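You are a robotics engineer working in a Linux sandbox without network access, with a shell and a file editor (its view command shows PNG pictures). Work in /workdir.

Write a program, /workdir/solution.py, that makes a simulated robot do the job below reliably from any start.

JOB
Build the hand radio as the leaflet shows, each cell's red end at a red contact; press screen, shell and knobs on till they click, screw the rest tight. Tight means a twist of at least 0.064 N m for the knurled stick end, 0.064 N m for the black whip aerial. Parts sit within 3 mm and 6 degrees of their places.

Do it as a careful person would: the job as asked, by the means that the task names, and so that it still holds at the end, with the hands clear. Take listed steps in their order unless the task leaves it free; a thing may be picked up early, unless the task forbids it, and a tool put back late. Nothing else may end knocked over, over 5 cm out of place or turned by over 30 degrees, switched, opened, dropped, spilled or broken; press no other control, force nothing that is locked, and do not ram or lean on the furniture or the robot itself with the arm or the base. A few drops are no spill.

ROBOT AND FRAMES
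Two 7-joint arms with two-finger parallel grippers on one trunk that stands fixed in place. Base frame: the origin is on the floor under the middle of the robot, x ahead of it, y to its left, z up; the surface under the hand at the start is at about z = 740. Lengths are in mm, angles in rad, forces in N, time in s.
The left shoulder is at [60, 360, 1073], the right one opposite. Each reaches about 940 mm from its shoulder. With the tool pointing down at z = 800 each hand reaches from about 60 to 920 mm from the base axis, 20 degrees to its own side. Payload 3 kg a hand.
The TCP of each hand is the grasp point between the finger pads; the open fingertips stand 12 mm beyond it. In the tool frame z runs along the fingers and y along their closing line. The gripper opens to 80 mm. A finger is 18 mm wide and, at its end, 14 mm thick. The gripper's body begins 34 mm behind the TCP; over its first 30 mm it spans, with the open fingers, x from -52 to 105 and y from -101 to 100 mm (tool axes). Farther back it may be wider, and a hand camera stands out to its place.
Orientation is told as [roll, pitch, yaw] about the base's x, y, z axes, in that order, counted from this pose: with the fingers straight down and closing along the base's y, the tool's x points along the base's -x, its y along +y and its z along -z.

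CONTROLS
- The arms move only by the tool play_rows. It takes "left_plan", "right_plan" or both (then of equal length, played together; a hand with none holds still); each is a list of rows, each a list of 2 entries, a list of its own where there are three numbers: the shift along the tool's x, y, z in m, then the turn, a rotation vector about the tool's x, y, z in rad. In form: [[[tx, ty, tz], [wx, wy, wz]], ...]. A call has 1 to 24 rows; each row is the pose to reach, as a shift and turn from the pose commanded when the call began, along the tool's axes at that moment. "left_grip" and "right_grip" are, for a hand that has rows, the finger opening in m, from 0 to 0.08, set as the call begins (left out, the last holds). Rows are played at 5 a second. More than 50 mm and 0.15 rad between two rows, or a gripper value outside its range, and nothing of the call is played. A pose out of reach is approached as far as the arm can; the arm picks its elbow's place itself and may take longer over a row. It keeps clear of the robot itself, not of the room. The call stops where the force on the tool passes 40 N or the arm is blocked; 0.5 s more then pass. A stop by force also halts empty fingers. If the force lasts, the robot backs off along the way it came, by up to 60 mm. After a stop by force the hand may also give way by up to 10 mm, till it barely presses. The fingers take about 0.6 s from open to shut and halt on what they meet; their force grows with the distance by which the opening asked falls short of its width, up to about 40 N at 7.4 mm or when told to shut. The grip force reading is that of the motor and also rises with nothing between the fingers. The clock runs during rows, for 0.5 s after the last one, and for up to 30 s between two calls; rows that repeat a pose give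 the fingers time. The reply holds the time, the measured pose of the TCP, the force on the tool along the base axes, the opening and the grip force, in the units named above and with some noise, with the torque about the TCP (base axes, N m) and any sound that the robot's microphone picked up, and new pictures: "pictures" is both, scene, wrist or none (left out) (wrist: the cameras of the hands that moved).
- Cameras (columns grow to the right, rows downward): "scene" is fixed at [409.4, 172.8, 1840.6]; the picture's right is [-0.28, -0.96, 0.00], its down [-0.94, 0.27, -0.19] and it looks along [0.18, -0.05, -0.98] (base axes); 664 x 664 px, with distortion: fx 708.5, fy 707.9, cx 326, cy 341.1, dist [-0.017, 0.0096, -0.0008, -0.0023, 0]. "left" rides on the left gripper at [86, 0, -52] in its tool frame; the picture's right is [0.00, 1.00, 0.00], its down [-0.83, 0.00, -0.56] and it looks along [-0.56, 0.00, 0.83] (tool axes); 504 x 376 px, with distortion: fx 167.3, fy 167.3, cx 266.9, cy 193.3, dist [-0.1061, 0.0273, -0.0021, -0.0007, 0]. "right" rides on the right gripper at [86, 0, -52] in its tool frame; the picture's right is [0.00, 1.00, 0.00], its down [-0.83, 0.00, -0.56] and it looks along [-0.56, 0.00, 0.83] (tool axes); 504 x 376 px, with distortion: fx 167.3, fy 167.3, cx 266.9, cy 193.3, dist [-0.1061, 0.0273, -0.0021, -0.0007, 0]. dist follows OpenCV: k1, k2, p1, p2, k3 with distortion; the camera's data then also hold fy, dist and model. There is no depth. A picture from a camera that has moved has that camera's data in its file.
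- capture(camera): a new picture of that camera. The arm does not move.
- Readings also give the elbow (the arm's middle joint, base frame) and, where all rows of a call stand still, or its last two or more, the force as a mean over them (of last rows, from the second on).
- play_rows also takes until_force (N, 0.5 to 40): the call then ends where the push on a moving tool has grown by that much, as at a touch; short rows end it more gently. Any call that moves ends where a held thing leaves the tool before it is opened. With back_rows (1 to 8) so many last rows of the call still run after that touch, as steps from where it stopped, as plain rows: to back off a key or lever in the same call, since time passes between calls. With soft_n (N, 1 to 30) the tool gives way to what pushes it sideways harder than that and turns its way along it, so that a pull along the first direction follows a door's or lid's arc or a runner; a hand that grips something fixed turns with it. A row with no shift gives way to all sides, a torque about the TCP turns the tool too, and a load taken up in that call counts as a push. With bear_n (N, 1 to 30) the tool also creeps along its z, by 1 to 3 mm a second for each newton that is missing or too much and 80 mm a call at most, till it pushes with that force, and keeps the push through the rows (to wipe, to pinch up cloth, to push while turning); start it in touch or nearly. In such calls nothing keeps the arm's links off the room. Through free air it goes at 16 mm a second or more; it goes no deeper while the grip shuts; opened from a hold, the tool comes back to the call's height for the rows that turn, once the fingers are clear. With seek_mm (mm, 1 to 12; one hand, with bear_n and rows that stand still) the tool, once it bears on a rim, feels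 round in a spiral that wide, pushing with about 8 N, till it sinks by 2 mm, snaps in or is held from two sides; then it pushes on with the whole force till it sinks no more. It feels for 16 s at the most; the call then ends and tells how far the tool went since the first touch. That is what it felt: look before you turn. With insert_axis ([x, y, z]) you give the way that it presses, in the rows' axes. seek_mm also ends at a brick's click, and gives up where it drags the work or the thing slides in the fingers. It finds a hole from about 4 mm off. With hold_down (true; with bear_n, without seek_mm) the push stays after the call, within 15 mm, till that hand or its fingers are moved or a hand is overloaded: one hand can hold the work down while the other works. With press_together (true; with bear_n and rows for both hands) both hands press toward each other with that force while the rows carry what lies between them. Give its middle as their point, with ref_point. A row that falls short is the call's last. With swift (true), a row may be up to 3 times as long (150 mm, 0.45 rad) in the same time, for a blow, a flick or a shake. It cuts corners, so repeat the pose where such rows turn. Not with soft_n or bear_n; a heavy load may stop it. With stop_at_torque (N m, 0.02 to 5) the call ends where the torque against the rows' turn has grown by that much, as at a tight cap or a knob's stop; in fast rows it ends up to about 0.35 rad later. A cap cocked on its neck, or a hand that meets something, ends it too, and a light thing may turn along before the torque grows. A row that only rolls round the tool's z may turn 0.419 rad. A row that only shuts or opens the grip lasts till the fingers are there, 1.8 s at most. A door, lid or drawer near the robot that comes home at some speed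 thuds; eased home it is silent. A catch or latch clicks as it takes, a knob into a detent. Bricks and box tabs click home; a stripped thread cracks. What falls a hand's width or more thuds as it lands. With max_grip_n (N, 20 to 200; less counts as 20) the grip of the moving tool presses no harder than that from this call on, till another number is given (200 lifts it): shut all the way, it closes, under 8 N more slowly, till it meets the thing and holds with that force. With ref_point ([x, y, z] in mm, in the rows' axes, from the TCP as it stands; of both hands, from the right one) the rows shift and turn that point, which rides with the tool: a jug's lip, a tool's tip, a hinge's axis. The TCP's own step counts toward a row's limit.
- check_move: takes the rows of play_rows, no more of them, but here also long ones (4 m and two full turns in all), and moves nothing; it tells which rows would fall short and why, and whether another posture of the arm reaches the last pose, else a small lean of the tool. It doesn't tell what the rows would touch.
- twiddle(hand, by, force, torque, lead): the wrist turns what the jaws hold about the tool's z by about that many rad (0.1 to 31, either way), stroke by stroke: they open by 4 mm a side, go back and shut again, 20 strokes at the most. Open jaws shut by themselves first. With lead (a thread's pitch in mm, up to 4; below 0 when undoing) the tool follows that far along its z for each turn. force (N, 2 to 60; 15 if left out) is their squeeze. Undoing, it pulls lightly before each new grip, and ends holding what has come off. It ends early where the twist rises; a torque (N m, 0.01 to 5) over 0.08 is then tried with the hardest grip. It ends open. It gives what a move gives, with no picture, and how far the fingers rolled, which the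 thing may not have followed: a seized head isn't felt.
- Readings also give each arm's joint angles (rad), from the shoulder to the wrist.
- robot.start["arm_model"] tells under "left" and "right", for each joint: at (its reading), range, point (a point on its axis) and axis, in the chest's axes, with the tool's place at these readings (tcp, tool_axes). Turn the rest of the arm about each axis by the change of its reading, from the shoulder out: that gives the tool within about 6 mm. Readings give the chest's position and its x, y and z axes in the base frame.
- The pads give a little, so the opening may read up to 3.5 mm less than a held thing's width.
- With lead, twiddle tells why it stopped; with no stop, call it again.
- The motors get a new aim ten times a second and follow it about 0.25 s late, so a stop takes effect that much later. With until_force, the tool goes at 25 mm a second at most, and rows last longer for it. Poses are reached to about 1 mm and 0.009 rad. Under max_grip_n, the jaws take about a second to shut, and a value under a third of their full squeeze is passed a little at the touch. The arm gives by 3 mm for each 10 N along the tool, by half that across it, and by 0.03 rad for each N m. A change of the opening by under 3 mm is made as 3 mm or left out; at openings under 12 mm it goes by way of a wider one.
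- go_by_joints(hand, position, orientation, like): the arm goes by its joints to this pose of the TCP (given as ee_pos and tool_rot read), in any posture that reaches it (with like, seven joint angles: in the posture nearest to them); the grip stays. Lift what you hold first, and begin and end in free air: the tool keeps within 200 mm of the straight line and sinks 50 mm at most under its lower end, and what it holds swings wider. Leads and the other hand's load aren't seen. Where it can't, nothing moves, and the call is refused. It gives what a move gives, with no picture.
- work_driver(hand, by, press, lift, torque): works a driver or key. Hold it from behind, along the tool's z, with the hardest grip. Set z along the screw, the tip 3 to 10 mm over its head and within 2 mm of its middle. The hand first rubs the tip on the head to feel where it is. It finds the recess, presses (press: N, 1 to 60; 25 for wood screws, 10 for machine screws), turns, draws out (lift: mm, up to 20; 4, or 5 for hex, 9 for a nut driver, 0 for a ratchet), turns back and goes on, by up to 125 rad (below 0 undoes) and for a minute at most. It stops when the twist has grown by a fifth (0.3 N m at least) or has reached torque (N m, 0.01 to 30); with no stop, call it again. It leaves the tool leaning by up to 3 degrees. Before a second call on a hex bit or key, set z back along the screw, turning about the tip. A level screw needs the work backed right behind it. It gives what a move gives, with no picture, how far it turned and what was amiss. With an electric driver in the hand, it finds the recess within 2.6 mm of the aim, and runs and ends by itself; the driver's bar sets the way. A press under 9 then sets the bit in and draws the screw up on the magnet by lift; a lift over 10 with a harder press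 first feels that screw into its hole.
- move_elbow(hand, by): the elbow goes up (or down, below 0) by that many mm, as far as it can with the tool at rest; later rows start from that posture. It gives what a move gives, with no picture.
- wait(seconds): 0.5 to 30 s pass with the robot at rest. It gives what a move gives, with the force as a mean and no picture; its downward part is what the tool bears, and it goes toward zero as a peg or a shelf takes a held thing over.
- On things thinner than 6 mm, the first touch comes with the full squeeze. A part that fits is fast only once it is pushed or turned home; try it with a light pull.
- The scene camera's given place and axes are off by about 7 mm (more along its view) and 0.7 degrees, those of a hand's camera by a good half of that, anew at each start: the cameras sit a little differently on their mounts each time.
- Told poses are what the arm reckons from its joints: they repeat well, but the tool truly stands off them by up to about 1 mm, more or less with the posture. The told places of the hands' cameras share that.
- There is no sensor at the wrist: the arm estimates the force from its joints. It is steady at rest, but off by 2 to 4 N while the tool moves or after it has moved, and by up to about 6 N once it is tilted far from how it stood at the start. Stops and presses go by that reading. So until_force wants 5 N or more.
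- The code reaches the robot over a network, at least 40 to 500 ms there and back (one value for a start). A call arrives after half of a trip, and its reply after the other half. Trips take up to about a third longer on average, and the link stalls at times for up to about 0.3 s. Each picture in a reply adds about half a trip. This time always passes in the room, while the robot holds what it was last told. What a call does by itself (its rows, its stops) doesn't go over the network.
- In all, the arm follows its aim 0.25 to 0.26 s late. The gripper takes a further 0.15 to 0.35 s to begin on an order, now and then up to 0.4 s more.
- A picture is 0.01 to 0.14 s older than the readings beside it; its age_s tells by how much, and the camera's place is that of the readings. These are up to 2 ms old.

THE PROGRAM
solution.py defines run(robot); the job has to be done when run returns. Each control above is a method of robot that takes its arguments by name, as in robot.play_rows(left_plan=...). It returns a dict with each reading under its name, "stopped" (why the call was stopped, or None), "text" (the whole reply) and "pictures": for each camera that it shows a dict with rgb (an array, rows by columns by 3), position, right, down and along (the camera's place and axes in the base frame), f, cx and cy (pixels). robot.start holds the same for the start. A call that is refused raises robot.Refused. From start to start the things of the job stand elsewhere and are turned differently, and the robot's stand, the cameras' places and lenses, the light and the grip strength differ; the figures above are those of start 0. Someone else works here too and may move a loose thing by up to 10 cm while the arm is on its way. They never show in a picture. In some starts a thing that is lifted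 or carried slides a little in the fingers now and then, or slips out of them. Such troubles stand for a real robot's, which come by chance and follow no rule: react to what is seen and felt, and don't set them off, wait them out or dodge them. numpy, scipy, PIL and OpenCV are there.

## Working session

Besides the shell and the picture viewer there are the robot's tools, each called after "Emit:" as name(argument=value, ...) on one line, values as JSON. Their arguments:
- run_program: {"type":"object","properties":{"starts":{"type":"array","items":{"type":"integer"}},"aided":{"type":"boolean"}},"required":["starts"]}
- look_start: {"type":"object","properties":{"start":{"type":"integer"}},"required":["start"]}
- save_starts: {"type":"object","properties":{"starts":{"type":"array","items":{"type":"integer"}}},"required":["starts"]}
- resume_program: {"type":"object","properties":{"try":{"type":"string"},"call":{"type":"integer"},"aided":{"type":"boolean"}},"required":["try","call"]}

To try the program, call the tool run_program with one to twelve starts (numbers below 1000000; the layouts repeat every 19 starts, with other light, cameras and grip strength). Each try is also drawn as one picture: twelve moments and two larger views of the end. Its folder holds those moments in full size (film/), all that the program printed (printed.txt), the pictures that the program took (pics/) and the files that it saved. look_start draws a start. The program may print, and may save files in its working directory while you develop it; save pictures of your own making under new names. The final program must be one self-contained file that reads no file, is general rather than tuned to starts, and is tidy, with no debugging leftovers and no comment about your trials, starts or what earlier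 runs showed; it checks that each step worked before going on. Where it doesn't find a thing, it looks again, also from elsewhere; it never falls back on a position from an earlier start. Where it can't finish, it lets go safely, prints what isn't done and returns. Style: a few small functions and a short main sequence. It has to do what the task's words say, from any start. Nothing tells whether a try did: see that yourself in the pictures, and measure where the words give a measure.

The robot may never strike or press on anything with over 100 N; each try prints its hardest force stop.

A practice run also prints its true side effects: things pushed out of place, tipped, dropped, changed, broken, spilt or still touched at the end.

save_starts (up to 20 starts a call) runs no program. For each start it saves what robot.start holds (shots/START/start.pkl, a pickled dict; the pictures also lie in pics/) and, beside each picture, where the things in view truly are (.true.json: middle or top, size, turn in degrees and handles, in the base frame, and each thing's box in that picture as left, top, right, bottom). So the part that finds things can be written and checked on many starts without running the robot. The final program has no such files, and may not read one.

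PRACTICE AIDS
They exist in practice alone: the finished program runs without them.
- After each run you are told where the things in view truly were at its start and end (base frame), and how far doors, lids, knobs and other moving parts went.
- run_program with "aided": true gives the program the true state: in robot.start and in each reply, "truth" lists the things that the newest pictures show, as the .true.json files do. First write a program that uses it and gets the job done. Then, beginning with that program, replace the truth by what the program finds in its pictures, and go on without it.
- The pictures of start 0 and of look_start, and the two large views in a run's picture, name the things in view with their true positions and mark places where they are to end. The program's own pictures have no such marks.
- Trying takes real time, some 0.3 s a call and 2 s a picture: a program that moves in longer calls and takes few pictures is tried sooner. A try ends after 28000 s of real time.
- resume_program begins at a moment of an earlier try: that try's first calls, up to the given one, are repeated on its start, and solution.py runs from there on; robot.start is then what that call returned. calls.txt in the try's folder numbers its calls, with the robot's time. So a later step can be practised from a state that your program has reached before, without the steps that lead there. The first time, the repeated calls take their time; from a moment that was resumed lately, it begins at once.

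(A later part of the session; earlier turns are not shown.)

```bash
cd /workdir && cat src/d_arm.py src/e_plan.py solution.py
```

```text
from c_see import *  # DEV


# ---------------------------------------------------------------- the arms

class Trouble(Exception):
    """A step did not go as planned."""


class Chain:
    """The joints of one arm."""

    def __init__(self, start, side):
        model = start["arm_model"][side]
        chest = pose(start["chest position"], np.transpose(start["chest axes"]))
        self.at = np.array(model["at"])
        self.low, self.high = np.transpose(model["range"])
        self.points = apply(chest, model["point"])
        self.axes = unit(np.array(model["axis"]) @ chest[:3, :3].T)
        self.tool = chest @ pose(model["tcp"], np.transpose(model["tool_axes"]))

    def forward(self, q):
        """For rows of joint angles: the tool's poses, and the points and directions of the axes."""
        T = np.tile(np.eye(4), (len(q), 1, 1))
        points, axes = np.empty((2, len(q), 7, 3))
        for k, (point, axis) in enumerate(zip(self.points, self.axes)):
            points[:, k], axes[:, k] = T[:, :3, :3] @ point + T[:, :3, 3], T[:, :3, :3] @ axis
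            K, a = np.cross(np.eye(3), axis), (q[:, k] - self.at[k])[:, None, None]
            step = np.tile(np.eye(4), (len(q), 1, 1))
            step[:, :3, :3] += np.sin(a) * K + (1 - np.cos(a)) * (K @ K)
            step[:, :3, 3] = point - step[:, :3, :3] @ point
            T = T @ step
        return T @ self.tool, points, axes

    def solve(self, goals, seeds=None):
        """For each pose the joint angles, with the elbow up, and how awkward they are (inf: out of reach)."""
        goals = np.reshape(goals, (-1, 4, 4))
        low, high = self.low + .12, self.high - .12
        low[3] = .62
        if seeds is None:
            way = goals[:, :2, 3] - self.points[0, :2]
            seeds = np.tile([0, .5, 0, 1.8, 0, .8, 0], (len(goals), 1))
            seeds[:, 0] = np.arctan2(way[:, 1], way[:, 0]) * self.axes[0, 2]
            tools, _, axes = self.forward(seeds)
            rest = goals[:, :3, :3] @ tools[:, :3, :3].transpose(0, 2, 1)
            quat = Rotation.from_matrix(rest).as_quat()
            spin = 2 * np.arctan2(np.sum(quat[:, :3] * axes[:, 6], 1), quat[:, 3])
            first = (low[6] + high[6]) / 2 - np.pi
            seeds[:, 6] = (spin - first) % (2 * np.pi) + first
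        q = np.clip(np.broadcast_to(seeds, (len(goals), 7)), low, high)
        for k in range(26):
            tools, points, axes = self.forward(q)
            miss = np.c_[(goals[:, :3, 3] - tools[:, :3, 3]) / 300, Rotation.from_matrix(
                goals[:, :3, :3] @ tools[:, :3, :3].transpose(0, 2, 1)).as_rotvec()]
            J = np.concatenate([np.cross(axes, tools[:, None, :3, 3] - points) / 300, axes], 2).transpose(0, 2, 1)
            free = np.where((q <= low) | (q >= high), .02, 1.) if k % 3 else np.ones_like(q)
            pull = -q * [0, 0, .5, 0, .05, 0, 0] * (k < 16) * free
            JW = J * free[:, None]
            gain = np.linalg.solve(JW @ J.transpose(0, 2, 1) + (.02 if k < 6 else 2e-4) * np.eye(6),
                                   miss[..., None] - J @ pull[..., None])
            step = pull + (JW.transpose(0, 2, 1) @ gain)[..., 0]
            q = np.clip(q + step / np.maximum(1, np.abs(step).max(1) / .5)[:, None], low, high)
        cramp = np.maximum(0, .3 - np.minimum(q - low, high - q)).sum(1) * 3 + .3 * np.abs(q[:, 2])
        return q, np.where(norm(miss) < .003, cramp, np.inf)


class Arm:
    """One arm with its hand and camera."""

    def __init__(self, robot, side, bench):
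        self.robot, self.side, self.bench = robot, side, bench
        self.chain = Chain(robot.start, side)
        self.other = self.held = self.hold = None
        self.read(robot.start)
        self.aim = self.tool
        self.mount = inv(self.tool) @ camera_pose(robot.start["pictures"][side])
        self.home = pose((370, 480 * np.sign(self.chain.points[0, 1]), 1000)) @ DOWN

    def read(self, reply):
        turn = Rotation.from_euler("xyz", reply[self.side + "_tool_rot"]).as_matrix()
        self.tool = pose(reply[self.side + "_ee_pos"], turn) @ DOWN
        self.joints = np.array(reply[self.side + "_joint angles"])
        self.opening = reply[self.side + "_gripper_width"]
        self.force = np.array(reply[self.side + "_contact_force"])
        if self.held:
            self.held.T = self.tool @ self.hold
        return reply

    def play(self, poses, grip=None, **options):
        """Plays one call of rows through the given poses."""
        steps = [inv(self.aim) @ T for T in poses]
        options[self.side + "_plan"] = [[(T[:3, 3] / 1000).tolist(), rotvec(T).tolist()] for T in steps]
        if grip is not None:
            options[self.side + "_grip"] = float(np.clip(grip, 0, 80)) / 1000
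        reply = self.read(self.robot.play_rows(**options))
        self.aim = self.tool if reply["stopped"] or "bear_n" in options else poses[-1]
        return reply

    def line(self, goal, step=40., **options):
        """Moves the tool straight to a pose."""
        way = np.r_[goal[:3, 3] - self.aim[:3, 3], rotvec(goal @ inv(self.aim))]
        n = int(max(norm(way[:3]) / step, norm(way[3:]) / .13)) + 1
        poses = [nudged(self.aim, way * k / n) for k in range(1, n + 1)]
        for k in range(0, n, 24):
            reply = self.play(poses[k:k + 24], **options)
            if reply["stopped"]:
                break
        return reply

    def look(self):
        picture = self.play([self.aim], pictures="wrist")["pictures"][self.side]
        return View(picture, self.tool @ self.mount, self.tool, self.opening)

    def clearance(self, tool, opening, cloud, joints=None):
        """How far the hand, and with joints the arm, stays from the bench and the cloud."""
        middles, halves = hand_boxes(opening)
        near = apply(inv(tool), cloud[norm(cloud - tool[:3, 3]) < 190])
        gap = np.min(np.abs(near[:, None] - middles).__sub__(halves).max(2), initial=60)
        corners = (middles[:, None] + halves[:, None] * BOX_POINTS).reshape(-1, 3)
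        gap = min(gap, self.bench.room(apply(tool, corners)).min())
        if joints is not None:
            points = self.chain.forward(joints[None])[1][0]
            links = np.r_[spread(points[3], points[4], 60), points[4:5], [apply(tool, -207 * Z), apply(tool, -130 * Z)]]
            gap = min(gap, self.bench.room(links).min() - 68, norm(links[:, None] - cloud[::8]).min() - 68)
        return gap

    def path_clearance(self, q0, q1, cloud):
        """The least clearance while the joints run evenly from q0 to q1."""
        qs = q0 + np.outer(np.linspace(0, 1, int(np.abs(q1 - q0)[:6].max() * 14 + abs(q1 - q0)[6] * 4) + 4), q1 - q0)
        gaps = []
        for q, tool in zip(qs[1:-1], self.chain.forward(qs[1:-1])[0]):
            gaps.append(self.clearance(tool, self.opening, cloud, q))
            if self.held:
                load = apply(tool @ self.hold, self.held.kind.shape.corners[::3])
                gaps += [self.bench.room(load).min(), norm(load[:, None] - cloud[::3]).min() - 5]
        return min(gaps)

    def jump(self, goal, joints):
        reply = self.read(self.robot.go_by_joints(
            hand=self.side, position=goal[:3, 3].tolist(), like=joints.tolist(),
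            orientation=Rotation.from_matrix((goal @ DOWN)[:3, :3]).as_euler("xyz").tolist()))
        self.aim = self.tool if reply["stopped"] else goal
        if reply["stopped"]:
            raise Trouble(f"the {self.side} arm was stopped on its way")

    def travel(self, goal, joints=None):
        """Goes to a pose through free air, over higher ground where the direct way is tight."""
        if goal is not self.home:
            self.other.park()
        joints = self.chain.solve(goal)[0][0] if joints is None else joints
        cloud, best = self.bench.cloud(self.held), None
        for rise, back in ((0, 0), (90, 0), (130, 30), (190, 90), (240, 180)):
            stops = [(self.tool, self.joints)]
            for T, q in ((self.tool, self.joints), (goal, joints)) if rise else ():
                via = nudged(T, np.r_[-back * unit(T[:3, 3] - self.chain.points[0])[:2],
                                      max(0, self.bench.tray[2, 3] + rise - T[2, 3]), 0, 0, 0])
                if norm(via[:3, 3] - T[:3, 3]) > 1:
                    q = self.chain.solve(via, q)[0]
                    stops.append((self.chain.forward(q)[0][0], q[0]))
            stops.append((goal, joints))
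            gaps = [self.path_clearance(a[1], b[1], cloud) for a, b in zip(stops, stops[1:])]
            if best is None or min(gaps) > best[0] + 2:
                best = min(gaps), stops
            if best[0] > 14:
                break
        for T, q in best[1][1:]:
            self.jump(T, q)

    def park(self):
        if norm(self.tool[:3, 3] - self.home[:3, 3]) > 20:
            self.travel(self.home)
from d_arm import *  # DEV


# ---------------------------------------------------------------- planning

def viewpoint(arm, target, seen=(), ranges=(100, 130, 170), like=None, but=None):
    """A reachable pose, near `like`, from which the hand's camera sees the target from a new side."""
    like = arm.tool if like is None else like
    options = []
    heading = np.arctan2(-like[1, 0], -like[0, 0])
    for spin, lean in itertools.product(heading + np.arange(12) * np.pi / 6, (0, .3, .55)):
        turn = turned(Z * spin) @ turned(-Y * lean) @ DOWN
        cost = norm(rotvec(turn @ inv(like))) * .35
        for ahead, aside, far in itertools.product((0, .4, .8), (-.8, -.4, 0, .4, .8), ranges):
            ray = turn[:3, :3] @ unit(np.array([-ahead, aside, 1]))
            fresh = min([1., *(np.arccos(min(1, ray @ r)) for r in seen)])
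            options.append((cost - 2 * fresh + far / ranges[0] + 4 * max(0, ray[2] + .68) + .1 * abs(aside),
                            target - far * ray - turn[:3, :3] @ arm.mount[:3, 3], turn))
    options.sort(key=lambda option: option[0])
    cloud = arm.bench.cloud()
    others = arm.bench.cloud(but)
    for k in range(0, len(options), 120):
        poses = [pose(at, turn[:3, :3]) for _, at, turn in options[k:k + 120]]
        for T, q, cramp in zip(poses, *arm.chain.solve(poses)):
            if cramp < 1 and arm.clearance(T, arm.opening, cloud, q) > 16:
                sight = spread(target, apply(T, arm.mount[:3, 3]), 6)[3:]
                if norm(sight[:, None] - others[norm(others - target) < 130]).min(initial=99) > 9 or but is None:
                    return T, q
    raise Trouble("no place to look from")
import os,sys,time,pickle
def run(robot):
    sys.path[:0]=['/workdir','/workdir/src']
    import e_plan as m
    from e_plan import np,pose,X,Y,Z,Kind,Part,Shape,box,unit,turned,DOWN,apply
    tr=robot.start['truth']
    sh=[t for t in tr if t['name']=='upper radio shell'][0]['centre']
    bench=m.Bench(pose((sh[0]-5,sh[1]+245,749)))
    for t in tr:
        s=t['size']; lo,hi=t['foot_top_z']
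        if t['tilt']>20 and 'cell' not in t['name']: s=[max(s)]*3
        p=Part(Kind(t['name'],Shape(box(s[0],s[1],0,hi-lo,'x'),gap=4),1,[Z]),pose((*t['centre'][:2],lo),Z*np.radians(t['yaw'])))
        bench.parts.append(p)
    L,R=[m.Arm(robot,s,bench) for s in('left','right')]; L.other,R.other=R,L
    log=[]
    def look(a,tag):
        v=a.look(); log.append(dict(tag=tag,side=a.side,picture=v.picture,tool=v.tool,opening=v.opening,q=a.joints)); return v
    try:
      for a,sg in((L,1),(R,-1)):
        for x,y in((-170,320),(-10,350),(110,270),(60,90),(-150,100)):
            for lean in(0,.2,.4,.6):
                T=bench.tray@pose((x,y*sg+(20 if sg>0 else 30),150),-Y*lean)@DOWN
                q,c=a.chain.solve(T)
                if c[0]<1: break
            a.travel(T,q[0]); look(a,'survey')
        seen=[]
        d=bench.tray[:2,3]-a.chain.points[0,:2]; az=np.arctan2(d[1],d[0])
        for spin,lean in((-1.5*sg,0),(0,.55),(0,0),(1.5*sg,0)):
            like=turned(Z*(az+spin))@turned(-Y*lean)@DOWN
            T,q=m.viewpoint(a,apply(bench.tray,(0,0,10)),ranges=(125,150,180),like=like)
            a.travel(T,q); look(a,'tray')
        for i,p in sorted(enumerate(bench.parts),key=lambda e:e[1].middle[0]):
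            if (p.middle[1]>0)!=(sg>0): continue
            seen=[]
            for k in range(3):
                T,q=m.viewpoint(a,p.middle,seen,but=p,like=DOWN if k==0 else None,**({'ranges':(140,170)} if 'shell' in p.kind.name else {}))
                a.travel(T,q); v=look(a,i); seen.append(unit(p.middle-v.camera[:3,3]))
    finally:
        pickle.dump(dict(log=log,truth=tr,mount={a.side:a.mount for a in(L,R)},tray=bench.tray,start=robot.start),open('log.pkl','wb'))
```

Emit:
run_program(starts=[0,1,2,4,5,6,7,10,13,14,15,16], aided=true)

```text
start 0: the program ran to its end; ended at 304 s after 176 calls; force stops 0; side effects: none; picture: runs/006_start0/film.png
truly, at the start (base frame, mm): round cell middle [535.0, 378.0, 749.0], turned 106.0 degrees; red stick gimbal middle [719.0, 432.0, 773.0], turned 113.0 degrees; trim pot middle [539.0, 156.0, 761.0], turned -134.0 degrees; round cell middle [639.0, 355.0, 758.0], turned -90.0 degrees; blue stick gimbal middle [898.0, 415.0, 764.0], turned -51.0 degrees; trim pot middle [614.0, 430.0, 770.0], turned 25.0 degrees; small speaker middle [778.0, 181.0, 758.0], turned -10.0 degrees; main circuit board middle [681.0, 215.0, 761.0], turned -90.0 degrees; sender module middle [867.0, 321.0, 749.0], turned -44.0 degrees; radio screen middle [790.0, 290.0, 761.0], turned -90.0 degrees; upper radio shell middle [705.0, -195.0, 769.0], turned -90.0 degrees; orange trim knob middle [602.0, 90.0, 756.0], turned -24.0 degrees; orange trim knob middle [446.0, -63.0, 747.0], turned 19.0 degrees; knurled stick end middle [534.0, 29.0, 746.0], turned -105.0 degrees; knurled stick end middle [544.0, -131.0, 746.0], turned 162.0 degrees; black whip aerial middle [805.0, -110.0, 790.0], turned -90.0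 degrees
truly, at the end (base frame, mm): round cell middle [535.0, 378.0, 749.0], turned 106.0 degrees; red stick gimbal middle [719.0, 432.0, 773.0], turned 113.0 degrees; trim pot middle [539.0, 156.0, 761.0], turned -134.0 degrees; round cell middle [639.0, 355.0, 758.0], turned -90.0 degrees; blue stick gimbal middle [898.0, 415.0, 764.0], turned -51.0 degrees; trim pot middle [614.0, 430.0, 770.0], turned 25.0 degrees; small speaker middle [778.0, 181.0, 758.0], turned -10.0 degrees; main circuit board middle [681.0, 215.0, 761.0], turned -90.0 degrees; sender module middle [867.0, 321.0, 749.0], turned -44.0 degrees; radio screen middle [790.0, 290.0, 761.0], turned -90.0 degrees; upper radio shell middle [705.0, -195.0, 769.0], turned -90.0 degrees; orange trim knob middle [602.0, 90.0, 756.0], turned -24.0 degrees; orange trim knob middle [446.0, -63.0, 747.0], turned 19.0 degrees; knurled stick end middle [534.0, 29.0, 746.0], turned -105.0 degrees; knurled stick end middle [544.0, -131.0, 746.0], turned 162.0 degrees; black whip aerial middle [805.0, -110.0, 790.0], turned -90.0 degrees

start 1: the program ran to its end; ended at 319 s after 169 calls; force stops 0; side effects: none; picture: runs/006_start1/film.png
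truly, at the start (base frame, mm): round cell middle [525.0, 70.0, 749.0], turned -6.0 degrees; red stick gimbal middle [859.0, 224.0, 769.0], turned -156.0 degrees; trim pot middle [519.0, -146.0, 761.0], turned 79.0 degrees; round cell middle [639.0, 205.0, 758.0], turned -90.0 degrees; blue stick gimbal middle [675.0, 277.0, 773.0], turned 167.0 degrees; trim pot middle [509.0, 190.0, 761.0], turned 91.0 degrees; small speaker middle [639.0, 19.0, 758.0], turned -180.0 degrees; main circuit board middle [681.0, 65.0, 761.0], turned -90.0 degrees; sender module middle [854.0, 161.0, 766.0], turned -18.0 degrees; radio screen middle [726.0, 347.0, 752.0], turned 2.0 degrees; upper radio shell middle [705.0, -345.0, 769.0], turned -90.0 degrees; orange trim knob middle [541.0, -144.0, 750.0], turned -92.0 degrees; orange trim knob middle [495.0, -297.0, 747.0], turned -135.0 degrees; knurled stick end middle [538.0, -251.0, 746.0], turned -113.0 degrees; knurled stick end middle [537.0, -352.0, 746.0], turned -153.0 degrees; black whip aerial middle [805.0, -260.0, 790.0], turned -90.0 degrees
truly, at the end (base frame, mm): round cell middle [525.0, 70.0, 749.0], turned -6.0 degrees; red stick gimbal middle [859.0, 224.0, 769.0], turned -156.0 degrees; trim pot middle [519.0, -146.0, 761.0], turned 79.0 degrees; round cell middle [639.0, 205.0, 758.0], turned -90.0 degrees; blue stick gimbal middle [675.0, 277.0, 773.0], turned 167.0 degrees; trim pot middle [509.0, 190.0, 761.0], turned 91.0 degrees; small speaker middle [639.0, 19.0, 758.0], turned -180.0 degrees; main circuit board middle [681.0, 65.0, 761.0], turned -90.0 degrees; sender module middle [854.0, 161.0, 766.0], turned -18.0 degrees; radio screen middle [726.0, 347.0, 752.0], turned 2.0 degrees; upper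 radio shell middle [705.0, -345.0, 769.0], turned -90.0 degrees; orange trim knob middle [541.0, -144.0, 750.0], turned -92.0 degrees; orange trim knob middle [495.0, -297.0, 747.0], turned -135.0 degrees; knurled stick end middle [538.0, -251.0, 746.0], turned -113.0 degrees; knurled stick end middle [537.0, -352.0, 746.0], turned -153.0 degrees; black whip aerial middle [805.0, -260.0, 790.0], turned -90.0 degrees

start 2: the program ran to its end; ended at 251 s after 165 calls; force stops 0; side effects: none; picture: runs/006_start2/film.png
truly, at the start (base frame, mm): round cell middle [460.0, 391.0, 749.0], turned -130.0 degrees; red stick gimbal middle [665.0, 315.0, 773.0], turned -90.0 degrees; trim pot middle [434.0, 109.0, 761.0], turned 80.0 degrees; round cell middle [589.0, 305.0, 758.0], turned -90.0 degrees; blue stick gimbal middle [670.0, 380.0, 773.0], turned 94.0 degrees; trim pot middle [540.0, -23.0, 770.0], turned 42.0 degrees; small speaker middle [647.0, 118.0, 758.0], turned -110.0 degrees; main circuit board middle [631.0, 165.0, 761.0], turned -90.0 degrees; sender module middle [858.0, 291.0, 760.0], turned 149.0 degrees; radio screen middle [823.0, 333.0, 760.0], turned -167.0 degrees; upper radio shell middle [655.0, -245.0, 769.0], turned -90.0 degrees; orange trim knob middle [465.0, -125.0, 747.0], turned -140.0 degrees; orange trim knob middle [490.0, -393.0, 747.0], turned 56.0 degrees; knurled stick end middle [481.0, -85.0, 746.0], turned 84.0 degrees; knurled stick end middle [495.0, -271.0, 746.0], turned -86.0 degrees; black whip aerial middle [755.0, -160.0, 790.0], turned -90.0 degrees
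truly, at the end (base frame, mm): round cell middle [460.0, 391.0, 749.0], turned -130.0 degrees; red stick gimbal middle [665.0, 315.0, 773.0], turned -90.0 degrees; round cell middle [589.0, 305.0, 758.0], turned -90.0 degrees; blue stick gimbal middle [670.0, 380.0, 773.0], turned 94.0 degrees; trim pot middle [540.0, -23.0, 770.0], turned 42.0 degrees; sender module middle [858.0, 291.0, 760.0], turned 149.0 degrees; radio screen middle [823.0, 333.0, 760.0], turned -167.0 degrees; upper radio shell middle [655.0, -245.0, 769.0], turned -90.0 degrees; orange trim knob middle [465.0, -125.0, 747.0], turned -140.0 degrees; orange trim knob middle [490.0, -393.0, 747.0], turned 56.0 degrees; knurled stick end middle [481.0, -85.0, 746.0], turned 84.0 degrees; knurled stick end middle [495.0, -271.0, 746.0], turned -86.0 degrees; black whip aerial middle [755.0, -160.0, 790.0], turned -90.0 degrees; hand radio leaflet middle [912.0, -51.0, 873.0], turned -92.0 degrees; lower radio shell middle [650.0, 0.0, 759.0], turned -90.0 degrees; blue kit board middle [650.0, 0.0, 749.0], turned -90.0 degrees

start 4: the program ran to its end; ended at 276 s after 176 calls; force stops 0; side effects: none; picture: runs/006_start4/film.png
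truly, at the start (base frame, mm): round cell middle [534.0, 281.0, 754.0], turned 3.0 degrees; red stick gimbal middle [837.0, 305.0, 773.0], turned -159.0 degrees; trim pot middle [599.0, 115.0, 770.0], turned -178.0 degrees; round cell middle [639.0, 355.0, 758.0], turned -90.0 degrees; blue stick gimbal middle [739.0, 449.0, 771.0], turned -55.0 degrees; trim pot middle [527.0, 219.0, 751.0], turned 35.0 degrees; small speaker middle [791.0, 160.0, 758.0], turned 114.0 degrees; main circuit board middle [681.0, 215.0, 761.0], turned -90.0 degrees; sender module middle [899.0, 324.0, 760.0], turned 61.0 degrees; radio screen middle [675.0, 435.0, 761.0], turned -101.0 degrees; upper radio shell middle [705.0, -195.0, 769.0], turned -90.0 degrees; orange trim knob middle [406.0, -67.0, 747.0], turned -125.0 degrees; orange trim knob middle [538.0, -75.0, 747.0], turned 54.0 degrees; knurled stick end middle [587.0, -86.0, 755.0], turned 170.0 degrees; knurled stick end middle [582.0, -141.0, 755.0], turned 118.0 degrees; black whip aerial middle [805.0, -110.0, 790.0], turned -90.0 degrees
truly, at the end (base frame, mm): round cell middle [534.0, 281.0, 754.0], turned 3.0 degrees; red stick gimbal middle [837.0, 305.0, 773.0], turned -159.0 degrees; trim pot middle [599.0, 115.0, 770.0], turned -178.0 degrees; round cell middle [639.0, 355.0, 758.0], turned -90.0 degrees; blue stick gimbal middle [739.0, 449.0, 771.0], turned -55.0 degrees; trim pot middle [527.0, 219.0, 751.0], turned 35.0 degrees; small speaker middle [791.0, 160.0, 758.0], turned 114.0 degrees; main circuit board middle [681.0, 215.0, 761.0], turned -90.0 degrees; sender module middle [899.0, 324.0, 760.0], turned 61.0 degrees; radio screen middle [675.0, 435.0, 761.0], turned -101.0 degrees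; upper radio shell middle [705.0, -195.0, 769.0], turned -90.0 degrees; orange trim knob middle [406.0, -67.0, 747.0], turned -125.0 degrees; orange trim knob middle [538.0, -75.0, 747.0], turned 54.0 degrees; knurled stick end middle [587.0, -86.0, 755.0], turned 170.0 degrees; knurled stick end middle [582.0, -141.0, 755.0], turned 118.0 degrees; black whip aerial middle [805.0, -110.0, 790.0], turned -90.0 degrees

start 5: the program ran to its end; ended at 260 s after 165 calls; force stops 0; side effects: none; picture: runs/006_start5/film.png
truly, at the start (base frame, mm): round cell middle [357.0, 76.0, 749.0], turned -3.0 degrees; red stick gimbal middle [807.0, 326.0, 770.0], turned 50.0 degrees; trim pot middle [466.0, -53.0, 761.0], turned 129.0 degrees; round cell middle [589.0, 255.0, 758.0], turned -90.0 degrees; blue stick gimbal middle [849.0, 217.0, 764.0], turned 110.0 degrees; trim pot middle [477.0, 65.0, 749.0], turned -118.0 degrees; small speaker middle [737.0, 134.0, 758.0], turned -44.0 degrees; main circuit board middle [631.0, 115.0, 761.0], turned -90.0 degrees; sender module middle [780.0, 209.0, 769.0], turned 146.0 degrees; radio screen middle [590.0, 374.0, 757.0], turned -75.0 degrees; upper radio shell middle [655.0, -295.0, 769.0], turned -90.0 degrees; orange trim knob middle [519.0, -70.0, 756.0], turned 134.0 degrees; orange trim knob middle [409.0, -275.0, 747.0], turned -33.0 degrees; knurled stick end middle [462.0, -241.0, 746.0], turned -58.0 degrees; knurled stick end middle [491.0, -404.0, 746.0], turned 74.0 degrees; black whip aerial middle [755.0, -210.0, 790.0], turned -90.0 degrees
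truly, at the end (base frame, mm): round cell middle [357.0, 76.0, 749.0], turned -3.0 degrees; red stick gimbal middle [807.0, 326.0, 770.0], turned 50.0 degrees; trim pot middle [466.0, -53.0, 761.0], turned 129.0 degrees; round cell middle [589.0, 255.0, 758.0], turned -90.0 degrees; blue stick gimbal middle [849.0, 217.0, 764.0], turned 110.0 degrees; trim pot middle [477.0, 65.0, 749.0], turned -118.0 degrees; small speaker middle [737.0, 134.0, 758.0], turned -44.0 degrees; main circuit board middle [631.0, 115.0, 761.0], turned -90.0 degrees; sender module middle [780.0, 209.0, 769.0], turned 146.0 degrees; radio screen middle [590.0, 374.0, 757.0], turned -75.0 degrees; upper radio shell middle [655.0, -295.0, 769.0], turned -90.0 degrees; orange trim knob middle [519.0, -70.0, 756.0], turned 134.0 degrees; orange trim knob middle [409.0, -275.0, 747.0], turned -33.0 degrees; knurled stick end middle [462.0, -241.0, 746.0], turned -58.0 degrees; knurled stick end middle [491.0, -404.0, 746.0], turned 74.0 degrees; black whip aerial middle [755.0, -210.0, 790.0], turned -90.0 degrees

start 6: the program ran to its end; ended at 276 s after 179 calls; force stops 0; side effects: none; picture: runs/006_start6/film.png
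truly, at the start (base frame, mm): round cell middle [535.0, 214.0, 754.0], turned -166.0 degrees; red stick gimbal middle [753.0, 319.0, 773.0], turned -122.0 degrees; trim pot middle [538.0, 297.0, 761.0], turned 109.0 degrees; round cell middle [639.0, 255.0, 758.0], turned -90.0 degrees; blue stick gimbal middle [907.0, 297.0, 764.0], turned -45.0 degrees; trim pot middle [561.0, -27.0, 770.0], turned -99.0 degrees; small speaker middle [800.0, 11.0, 758.0], turned -136.0 degrees; main circuit board middle [681.0, 115.0, 761.0], turned -90.0 degrees; sender module middle [645.0, 332.0, 769.0], turned -155.0 degrees; radio screen middle [863.0, 210.0, 752.0], turned -61.0 degrees; upper radio shell middle [705.0, -295.0, 769.0], turned -90.0 degrees; orange trim knob middle [596.0, -421.0, 756.0], turned 140.0 degrees; orange trim knob middle [536.0, -201.0, 747.0], turned -98.0 degrees; knurled stick end middle [566.0, -322.0, 755.0], turned -166.0 degrees; knurled stick end middle [546.0, -353.0, 746.0], turned -158.0 degrees; black whip aerial middle [805.0, -210.0, 790.0], turned -90.0 degrees
truly, at the end (base frame, mm): round cell middle [472.0, 191.0, 749.0], turned -162.0 degrees; red stick gimbal middle [753.0, 319.0, 773.0], turned -122.0 degrees; trim pot middle [538.0, 297.0, 761.0], turned 109.0 degrees; round cell middle [639.0, 255.0, 758.0], turned -90.0 degrees; blue stick gimbal middle [907.0, 297.0, 764.0], turned -45.0 degrees; trim pot middle [561.0, -27.0, 770.0], turned -99.0 degrees; small speaker middle [800.0, 11.0, 758.0], turned -136.0 degrees; main circuit board middle [681.0, 115.0, 761.0], turned -90.0 degrees; sender module middle [645.0, 332.0, 769.0], turned -155.0 degrees; radio screen middle [863.0, 210.0, 752.0], turned -61.0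 degrees; upper radio shell middle [705.0, -295.0, 769.0], turned -90.0 degrees; orange trim knob middle [536.0, -201.0, 747.0], turned -98.0 degrees; black whip aerial middle [805.0, -210.0, 790.0], turned -90.0 degrees; hand radio leaflet middle [965.0, -68.0, 873.0], turned -91.0 degrees; lower radio shell middle [700.0, -50.0, 759.0], turned -90.0 degrees; blue kit board middle [700.0, -50.0, 749.0], turned -90.0 degrees

start 7: the program ran to its end; ended at 344 s after 185 calls; force stops 0; side effects: none; picture: runs/006_start7/film.png
truly, at the start (base frame, mm): round cell middle [481.0, 355.0, 749.0], turned -64.0 degrees; red stick gimbal middle [779.0, 438.0, 773.0], turned 83.0 degrees; trim pot middle [567.0, 412.0, 770.0], turned 16.0 degrees; round cell middle [589.0, 355.0, 758.0], turned -90.0 degrees; blue stick gimbal middle [665.0, 290.0, 773.0], turned -90.0 degrees; trim pot middle [479.0, 131.0, 751.0], turned -147.0 degrees; small speaker middle [639.0, 168.0, 758.0], turned -42.0 degrees; main circuit board middle [631.0, 215.0, 761.0], turned -90.0 degrees; sender module middle [642.0, 452.0, 760.0], turned -3.0 degrees; radio screen middle [838.0, 324.0, 752.0], turned 10.0 degrees; upper radio shell middle [655.0, -195.0, 769.0], turned -90.0 degrees; orange trim knob middle [491.0, -145.0, 747.0], turned 138.0 degrees; orange trim knob middle [545.0, -77.0, 756.0], turned -136.0 degrees; knurled stick end middle [489.0, -208.0, 746.0], turned -81.0 degrees; knurled stick end middle [491.0, -251.0, 746.0], turned -147.0 degrees; black whip aerial middle [755.0, -110.0, 790.0], turned -90.0 degrees
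truly, at the end (base frame, mm): round cell middle [481.0, 355.0, 749.0], turned -64.0 degrees; red stick gimbal middle [779.0, 438.0, 773.0], turned 83.0 degrees; trim pot middle [567.0, 412.0, 770.0], turned 16.0 degrees; round cell middle [589.0, 355.0, 758.0], turned -90.0 degrees; blue stick gimbal middle [665.0, 290.0, 773.0], turned -90.0 degrees; trim pot middle [479.0, 131.0, 751.0], turned -147.0 degrees; small speaker middle [639.0, 168.0, 758.0], turned -42.0 degrees; main circuit board middle [631.0, 215.0, 761.0], turned -90.0 degrees; sender module middle [642.0, 452.0, 760.0], turned -3.0 degrees; radio screen middle [838.0, 324.0, 752.0], turned 10.0 degrees; upper radio shell middle [655.0, -195.0, 769.0], turned -90.0 degrees; orange trim knob middle [491.0, -145.0, 747.0], turned 138.0 degrees; orange trim knob middle [545.0, -77.0, 756.0], turned -136.0 degrees; knurled stick end middle [489.0, -208.0, 746.0], turned -81.0 degrees; knurled stick end middle [491.0, -251.0, 746.0], turned -147.0 degrees; black whip aerial middle [755.0, -110.0, 790.0], turned -90.0 degrees

start 10: the program ran to its end; ended at 262 s after 172 calls; force stops 0; side effects: none; picture: runs/006_start10/film.png
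truly, at the start (base frame, mm): round cell middle [544.0, 305.0, 758.0], turned -90.0 degrees; red stick gimbal middle [606.0, 402.0, 770.0], turned 20.0 degrees; trim pot middle [484.0, 228.0, 749.0], turned 53.0 degrees; round cell middle [589.0, 305.0, 758.0], turned -90.0 degrees; blue stick gimbal middle [739.0, 378.0, 773.0], turned -84.0 degrees; trim pot middle [532.0, 368.0, 770.0], turned -165.0 degrees; small speaker middle [754.0, 144.0, 758.0], turned 99.0 degrees; main circuit board middle [631.0, 165.0, 761.0], turned -90.0 degrees; sender module middle [805.0, 381.0, 765.0], turned -168.0 degrees; radio screen middle [832.0, 245.0, 752.0], turned 167.0 degrees; upper radio shell middle [655.0, -245.0, 769.0], turned -90.0 degrees; orange trim knob middle [468.0, -158.0, 747.0], turned 163.0 degrees; orange trim knob middle [488.0, -371.0, 747.0], turned -111.0 degrees; knurled stick end middle [477.0, -23.0, 746.0], turned -38.0 degrees; knurled stick end middle [537.0, -129.0, 755.0], turned 57.0 degrees; black whip aerial middle [755.0, -160.0, 790.0], turned -90.0 degrees
truly, at the end (base frame, mm): round cell middle [544.0, 305.0, 758.0], turned -90.0 degrees; red stick gimbal middle [606.0, 402.0, 770.0], turned 20.0 degrees; trim pot middle [484.0, 228.0, 749.0], turned 53.0 degrees; round cell middle [589.0, 305.0, 758.0], turned -90.0 degrees; blue stick gimbal middle [739.0, 378.0, 773.0], turned -84.0 degrees; trim pot middle [532.0, 368.0, 770.0], turned -165.0 degrees; small speaker middle [754.0, 144.0, 758.0], turned 99.0 degrees; main circuit board middle [631.0, 165.0, 761.0], turned -90.0 degrees; sender module middle [805.0, 381.0, 765.0], turned -168.0 degrees; radio screen middle [832.0, 245.0, 752.0], turned 167.0 degrees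; upper radio shell middle [655.0, -245.0, 769.0], turned -90.0 degrees; orange trim knob middle [468.0, -158.0, 747.0], turned 163.0 degrees; orange trim knob middle [488.0, -371.0, 747.0], turned -111.0 degrees; knurled stick end middle [477.0, -23.0, 746.0], turned -38.0 degrees; knurled stick end middle [537.0, -129.0, 755.0], turned 57.0 degrees; black whip aerial middle [755.0, -160.0, 790.0], turned -90.0 degrees

start 13: the program ran to its end; ended at 259 s after 182 calls; force stops 0; side effects: none; picture: runs/006_start13/film.png
truly, at the start (base frame, mm): round cell middle [556.0, 393.0, 757.0], turned 169.0 degrees; red stick gimbal middle [796.0, 430.0, 773.0], turned -117.0 degrees; trim pot middle [581.0, 239.0, 770.0], turned 93.0 degrees; round cell middle [639.0, 355.0, 758.0], turned -90.0 degrees; blue stick gimbal middle [662.0, 453.0, 770.0], turned 170.0 degrees; trim pot middle [540.0, 357.0, 761.0], turned -5.0 degrees; small speaker middle [822.0, 143.0, 758.0], turned 91.0 degrees; main circuit board middle [681.0, 215.0, 761.0], turned -90.0 degrees; sender module middle [735.0, 411.0, 769.0], turned -176.0 degrees; radio screen middle [860.0, 319.0, 752.0], turned 88.0 degrees; upper radio shell middle [705.0, -195.0, 769.0], turned -90.0 degrees; orange trim knob middle [550.0, -204.0, 752.0], turned 15.0 degrees; orange trim knob middle [537.0, -3.0, 747.0], turned 148.0 degrees; knurled stick end middle [560.0, -133.0, 755.0], turned -135.0 degrees; knurled stick end middle [488.0, -135.0, 746.0], turned 163.0 degrees; black whip aerial middle [805.0, -110.0, 790.0], turned -90.0 degrees
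truly, at the end (base frame, mm): round cell middle [556.0, 393.0, 757.0], turned 169.0 degrees; red stick gimbal middle [796.0, 430.0, 773.0], turned -117.0 degrees; trim pot middle [581.0, 239.0, 770.0], turned 93.0 degrees; round cell middle [639.0, 355.0, 758.0], turned -90.0 degrees; blue stick gimbal middle [662.0, 453.0, 770.0], turned 170.0 degrees; trim pot middle [540.0, 357.0, 761.0], turned -5.0 degrees; small speaker middle [822.0, 143.0, 758.0], turned 91.0 degrees; main circuit board middle [681.0, 215.0, 761.0], turned -90.0 degrees; sender module middle [735.0, 411.0, 769.0], turned -176.0 degrees; radio screen middle [860.0, 319.0, 752.0], turned 88.0 degrees; upper radio shell middle [705.0, -195.0, 769.0], turned -90.0 degrees; orange trim knob middle [550.0, -204.0, 752.0], turned 15.0 degrees; orange trim knob middle [537.0, -3.0, 747.0], turned 148.0 degrees; knurled stick end middle [560.0, -133.0, 755.0], turned -135.0 degrees; knurled stick end middle [488.0, -135.0, 746.0], turned 163.0 degrees; black whip aerial middle [805.0, -110.0, 790.0], turned -90.0 degrees

start 14: the program ran to its end; ended at 281 s after 176 calls; force stops 0; side effects: none; picture: runs/006_start14/film.png
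truly, at the start (base frame, mm): round cell middle [582.0, 489.0, 749.0], turned -38.0 degrees; red stick gimbal middle [625.0, 402.0, 770.0], turned -69.0 degrees; trim pot middle [461.0, -2.0, 761.0], turned 90.0 degrees; round cell middle [589.0, 305.0, 758.0], turned -90.0 degrees; blue stick gimbal middle [665.0, 240.0, 773.0], turned -90.0 degrees; trim pot middle [460.0, 73.0, 761.0], turned 132.0 degrees; small speaker middle [768.0, 90.0, 758.0], turned 112.0 degrees; main circuit board middle [631.0, 165.0, 761.0], turned -90.0 degrees; sender module middle [772.0, 424.0, 748.0], turned -149.0 degrees; radio screen middle [838.0, 285.0, 752.0], turned -32.0 degrees; upper radio shell middle [655.0, -245.0, 769.0], turned -90.0 degrees; orange trim knob middle [539.0, -368.0, 756.0], turned 113.0 degrees; orange trim knob middle [594.0, -370.0, 756.0], turned -125.0 degrees; knurled stick end middle [545.0, -127.0, 755.0], turned 177.0 degrees; knurled stick end middle [493.0, -267.0, 746.0], turned -17.0 degrees; black whip aerial middle [755.0, -160.0, 790.0], turned -90.0 degrees
truly, at the end (base frame, mm): round cell middle [582.0, 489.0, 749.0], turned -38.0 degrees; red stick gimbal middle [661.0, 465.0, 764.0], turned -74.0 degrees; trim pot middle [461.0, -2.0, 761.0], turned 90.0 degrees; round cell middle [589.0, 305.0, 758.0], turned -90.0 degrees; blue stick gimbal middle [665.0, 240.0, 773.0], turned -90.0 degrees; trim pot middle [460.0, 73.0, 761.0], turned 132.0 degrees; small speaker middle [768.0, 90.0, 758.0], turned 112.0 degrees; main circuit board middle [631.0, 165.0, 761.0], turned -90.0 degrees; sender module middle [772.0, 424.0, 748.0], turned -149.0 degrees; radio screen middle [838.0, 285.0, 752.0], turned -32.0 degrees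; upper radio shell middle [655.0, -245.0, 769.0], turned -90.0 degrees; orange trim knob middle [539.0, -368.0, 756.0], turned 113.0 degrees; orange trim knob middle [594.0, -370.0, 756.0], turned -125.0 degrees; knurled stick end middle [545.0, -127.0, 755.0], turned 177.0 degrees; knurled stick end middle [493.0, -267.0, 746.0], turned -17.0 degrees; black whip aerial middle [755.0, -160.0, 790.0], turned -90.0 degrees

start 15: the program ran to its end; ended at 276 s after 172 calls; force stops 0; side effects: none; picture: runs/006_start15/film.png
truly, at the start (base frame, mm): round cell middle [534.0, 410.0, 754.0], turned -17.0 degrees; red stick gimbal middle [794.0, 462.0, 773.0], turned -81.0 degrees; trim pot middle [536.0, 105.0, 761.0], turned 128.0 degrees; round cell middle [640.0, 475.0, 758.0], turned 68.0 degrees; blue stick gimbal middle [715.0, 340.0, 773.0], turned -90.0 degrees; trim pot middle [506.0, 250.0, 761.0], turned 153.0 degrees; small speaker middle [814.0, 283.0, 758.0], turned 87.0 degrees; main circuit board middle [681.0, 265.0, 761.0], turned -90.0 degrees; sender module middle [736.0, 468.0, 769.0], turned -137.0 degrees; radio screen middle [904.0, 393.0, 752.0], turned 54.0 degrees; upper radio shell middle [705.0, -145.0, 769.0], turned -90.0 degrees; orange trim knob middle [545.0, -239.0, 747.0], turned -94.0 degrees; orange trim knob middle [591.0, -308.0, 750.0], turned -3.0 degrees; knurled stick end middle [581.0, 43.0, 755.0], turned 28.0 degrees; knurled stick end middle [582.0, -74.0, 755.0], turned 127.0 degrees; black whip aerial middle [805.0, -60.0, 790.0], turned -90.0 degrees
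truly, at the end (base frame, mm): round cell middle [534.0, 410.0, 754.0], turned -17.0 degrees; red stick gimbal middle [794.0, 462.0, 773.0], turned -81.0 degrees; trim pot middle [536.0, 105.0, 761.0], turned 128.0 degrees; round cell middle [640.0, 475.0, 758.0], turned 68.0 degrees; blue stick gimbal middle [715.0, 340.0, 773.0], turned -90.0 degrees; trim pot middle [506.0, 250.0, 761.0], turned 153.0 degrees; small speaker middle [814.0, 283.0, 758.0], turned 87.0 degrees; main circuit board middle [681.0, 265.0, 761.0], turned -90.0 degrees; sender module middle [736.0, 468.0, 769.0], turned -137.0 degrees; radio screen middle [904.0, 393.0, 752.0], turned 54.0 degrees; upper radio shell middle [705.0, -145.0, 769.0], turned -90.0 degrees; orange trim knob middle [545.0, -239.0, 747.0], turned -94.0 degrees; orange trim knob middle [591.0, -308.0, 750.0], turned -3.0 degrees; knurled stick end middle [581.0, 43.0, 755.0], turned 28.0 degrees; knurled stick end middle [582.0, -74.0, 755.0], turned 127.0 degrees; black whip aerial middle [805.0, -60.0, 790.0], turned -90.0 degrees

start 16: the program ran to its end; ended at 272 s after 190 calls; force stops 0; side effects: none; picture: runs/006_start16/film.png
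truly, at the start (base frame, mm): round cell middle [545.0, 387.0, 749.0], turned 84.0 degrees; red stick gimbal middle [877.0, 328.0, 764.0], turned 30.0 degrees; trim pot middle [524.0, 294.0, 749.0], turned 75.0 degrees; round cell middle [620.0, 364.0, 758.0], turned 178.0 degrees; blue stick gimbal middle [706.0, 427.0, 764.0], turned -117.0 degrees; trim pot middle [537.0, 186.0, 761.0], turned -137.0 degrees; small speaker middle [833.0, 13.0, 758.0], turned -113.0 degrees; main circuit board middle [681.0, 165.0, 761.0], turned -90.0 degrees; sender module middle [779.0, 365.0, 769.0], turned 134.0 degrees; radio screen middle [790.0, 240.0, 761.0], turned -90.0 degrees; upper radio shell middle [705.0, -245.0, 769.0], turned -90.0 degrees; orange trim knob middle [575.0, -73.0, 756.0], turned 176.0 degrees; orange trim knob middle [537.0, -287.0, 747.0], turned 55.0 degrees; knurled stick end middle [521.0, -181.0, 746.0], turned -122.0 degrees; knurled stick end middle [543.0, -236.0, 746.0], turned 118.0 degrees; black whip aerial middle [805.0, -160.0, 790.0], turned -90.0 degrees
truly, at the end (base frame, mm): round cell middle [545.0, 387.0, 749.0], turned 84.0 degrees; red stick gimbal middle [877.0, 328.0, 764.0], turned 30.0 degrees; trim pot middle [524.0, 294.0, 749.0], turned 75.0 degrees; round cell middle [620.0, 364.0, 758.0], turned 178.0 degrees; blue stick gimbal middle [706.0, 427.0, 764.0], turned -117.0 degrees; trim pot middle [537.0, 186.0, 761.0], turned -137.0 degrees; small speaker middle [833.0, 13.0, 758.0], turned -113.0 degrees; main circuit board middle [681.0, 165.0, 761.0], turned -90.0 degrees; sender module middle [779.0, 365.0, 769.0], turned 134.0 degrees; radio screen middle [790.0, 240.0, 761.0], turned -90.0 degrees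; upper radio shell middle [705.0, -245.0, 769.0], turned -90.0 degrees; orange trim knob middle [575.0, -73.0, 756.0], turned 176.0 degrees; orange trim knob middle [537.0, -287.0, 747.0], turned 55.0 degrees; knurled stick end middle [521.0, -181.0, 746.0], turned -122.0 degrees; knurled stick end middle [543.0, -236.0, 746.0], turned 118.0 degrees; black whip aerial middle [805.0, -160.0, 790.0], turned -90.0 degrees
```

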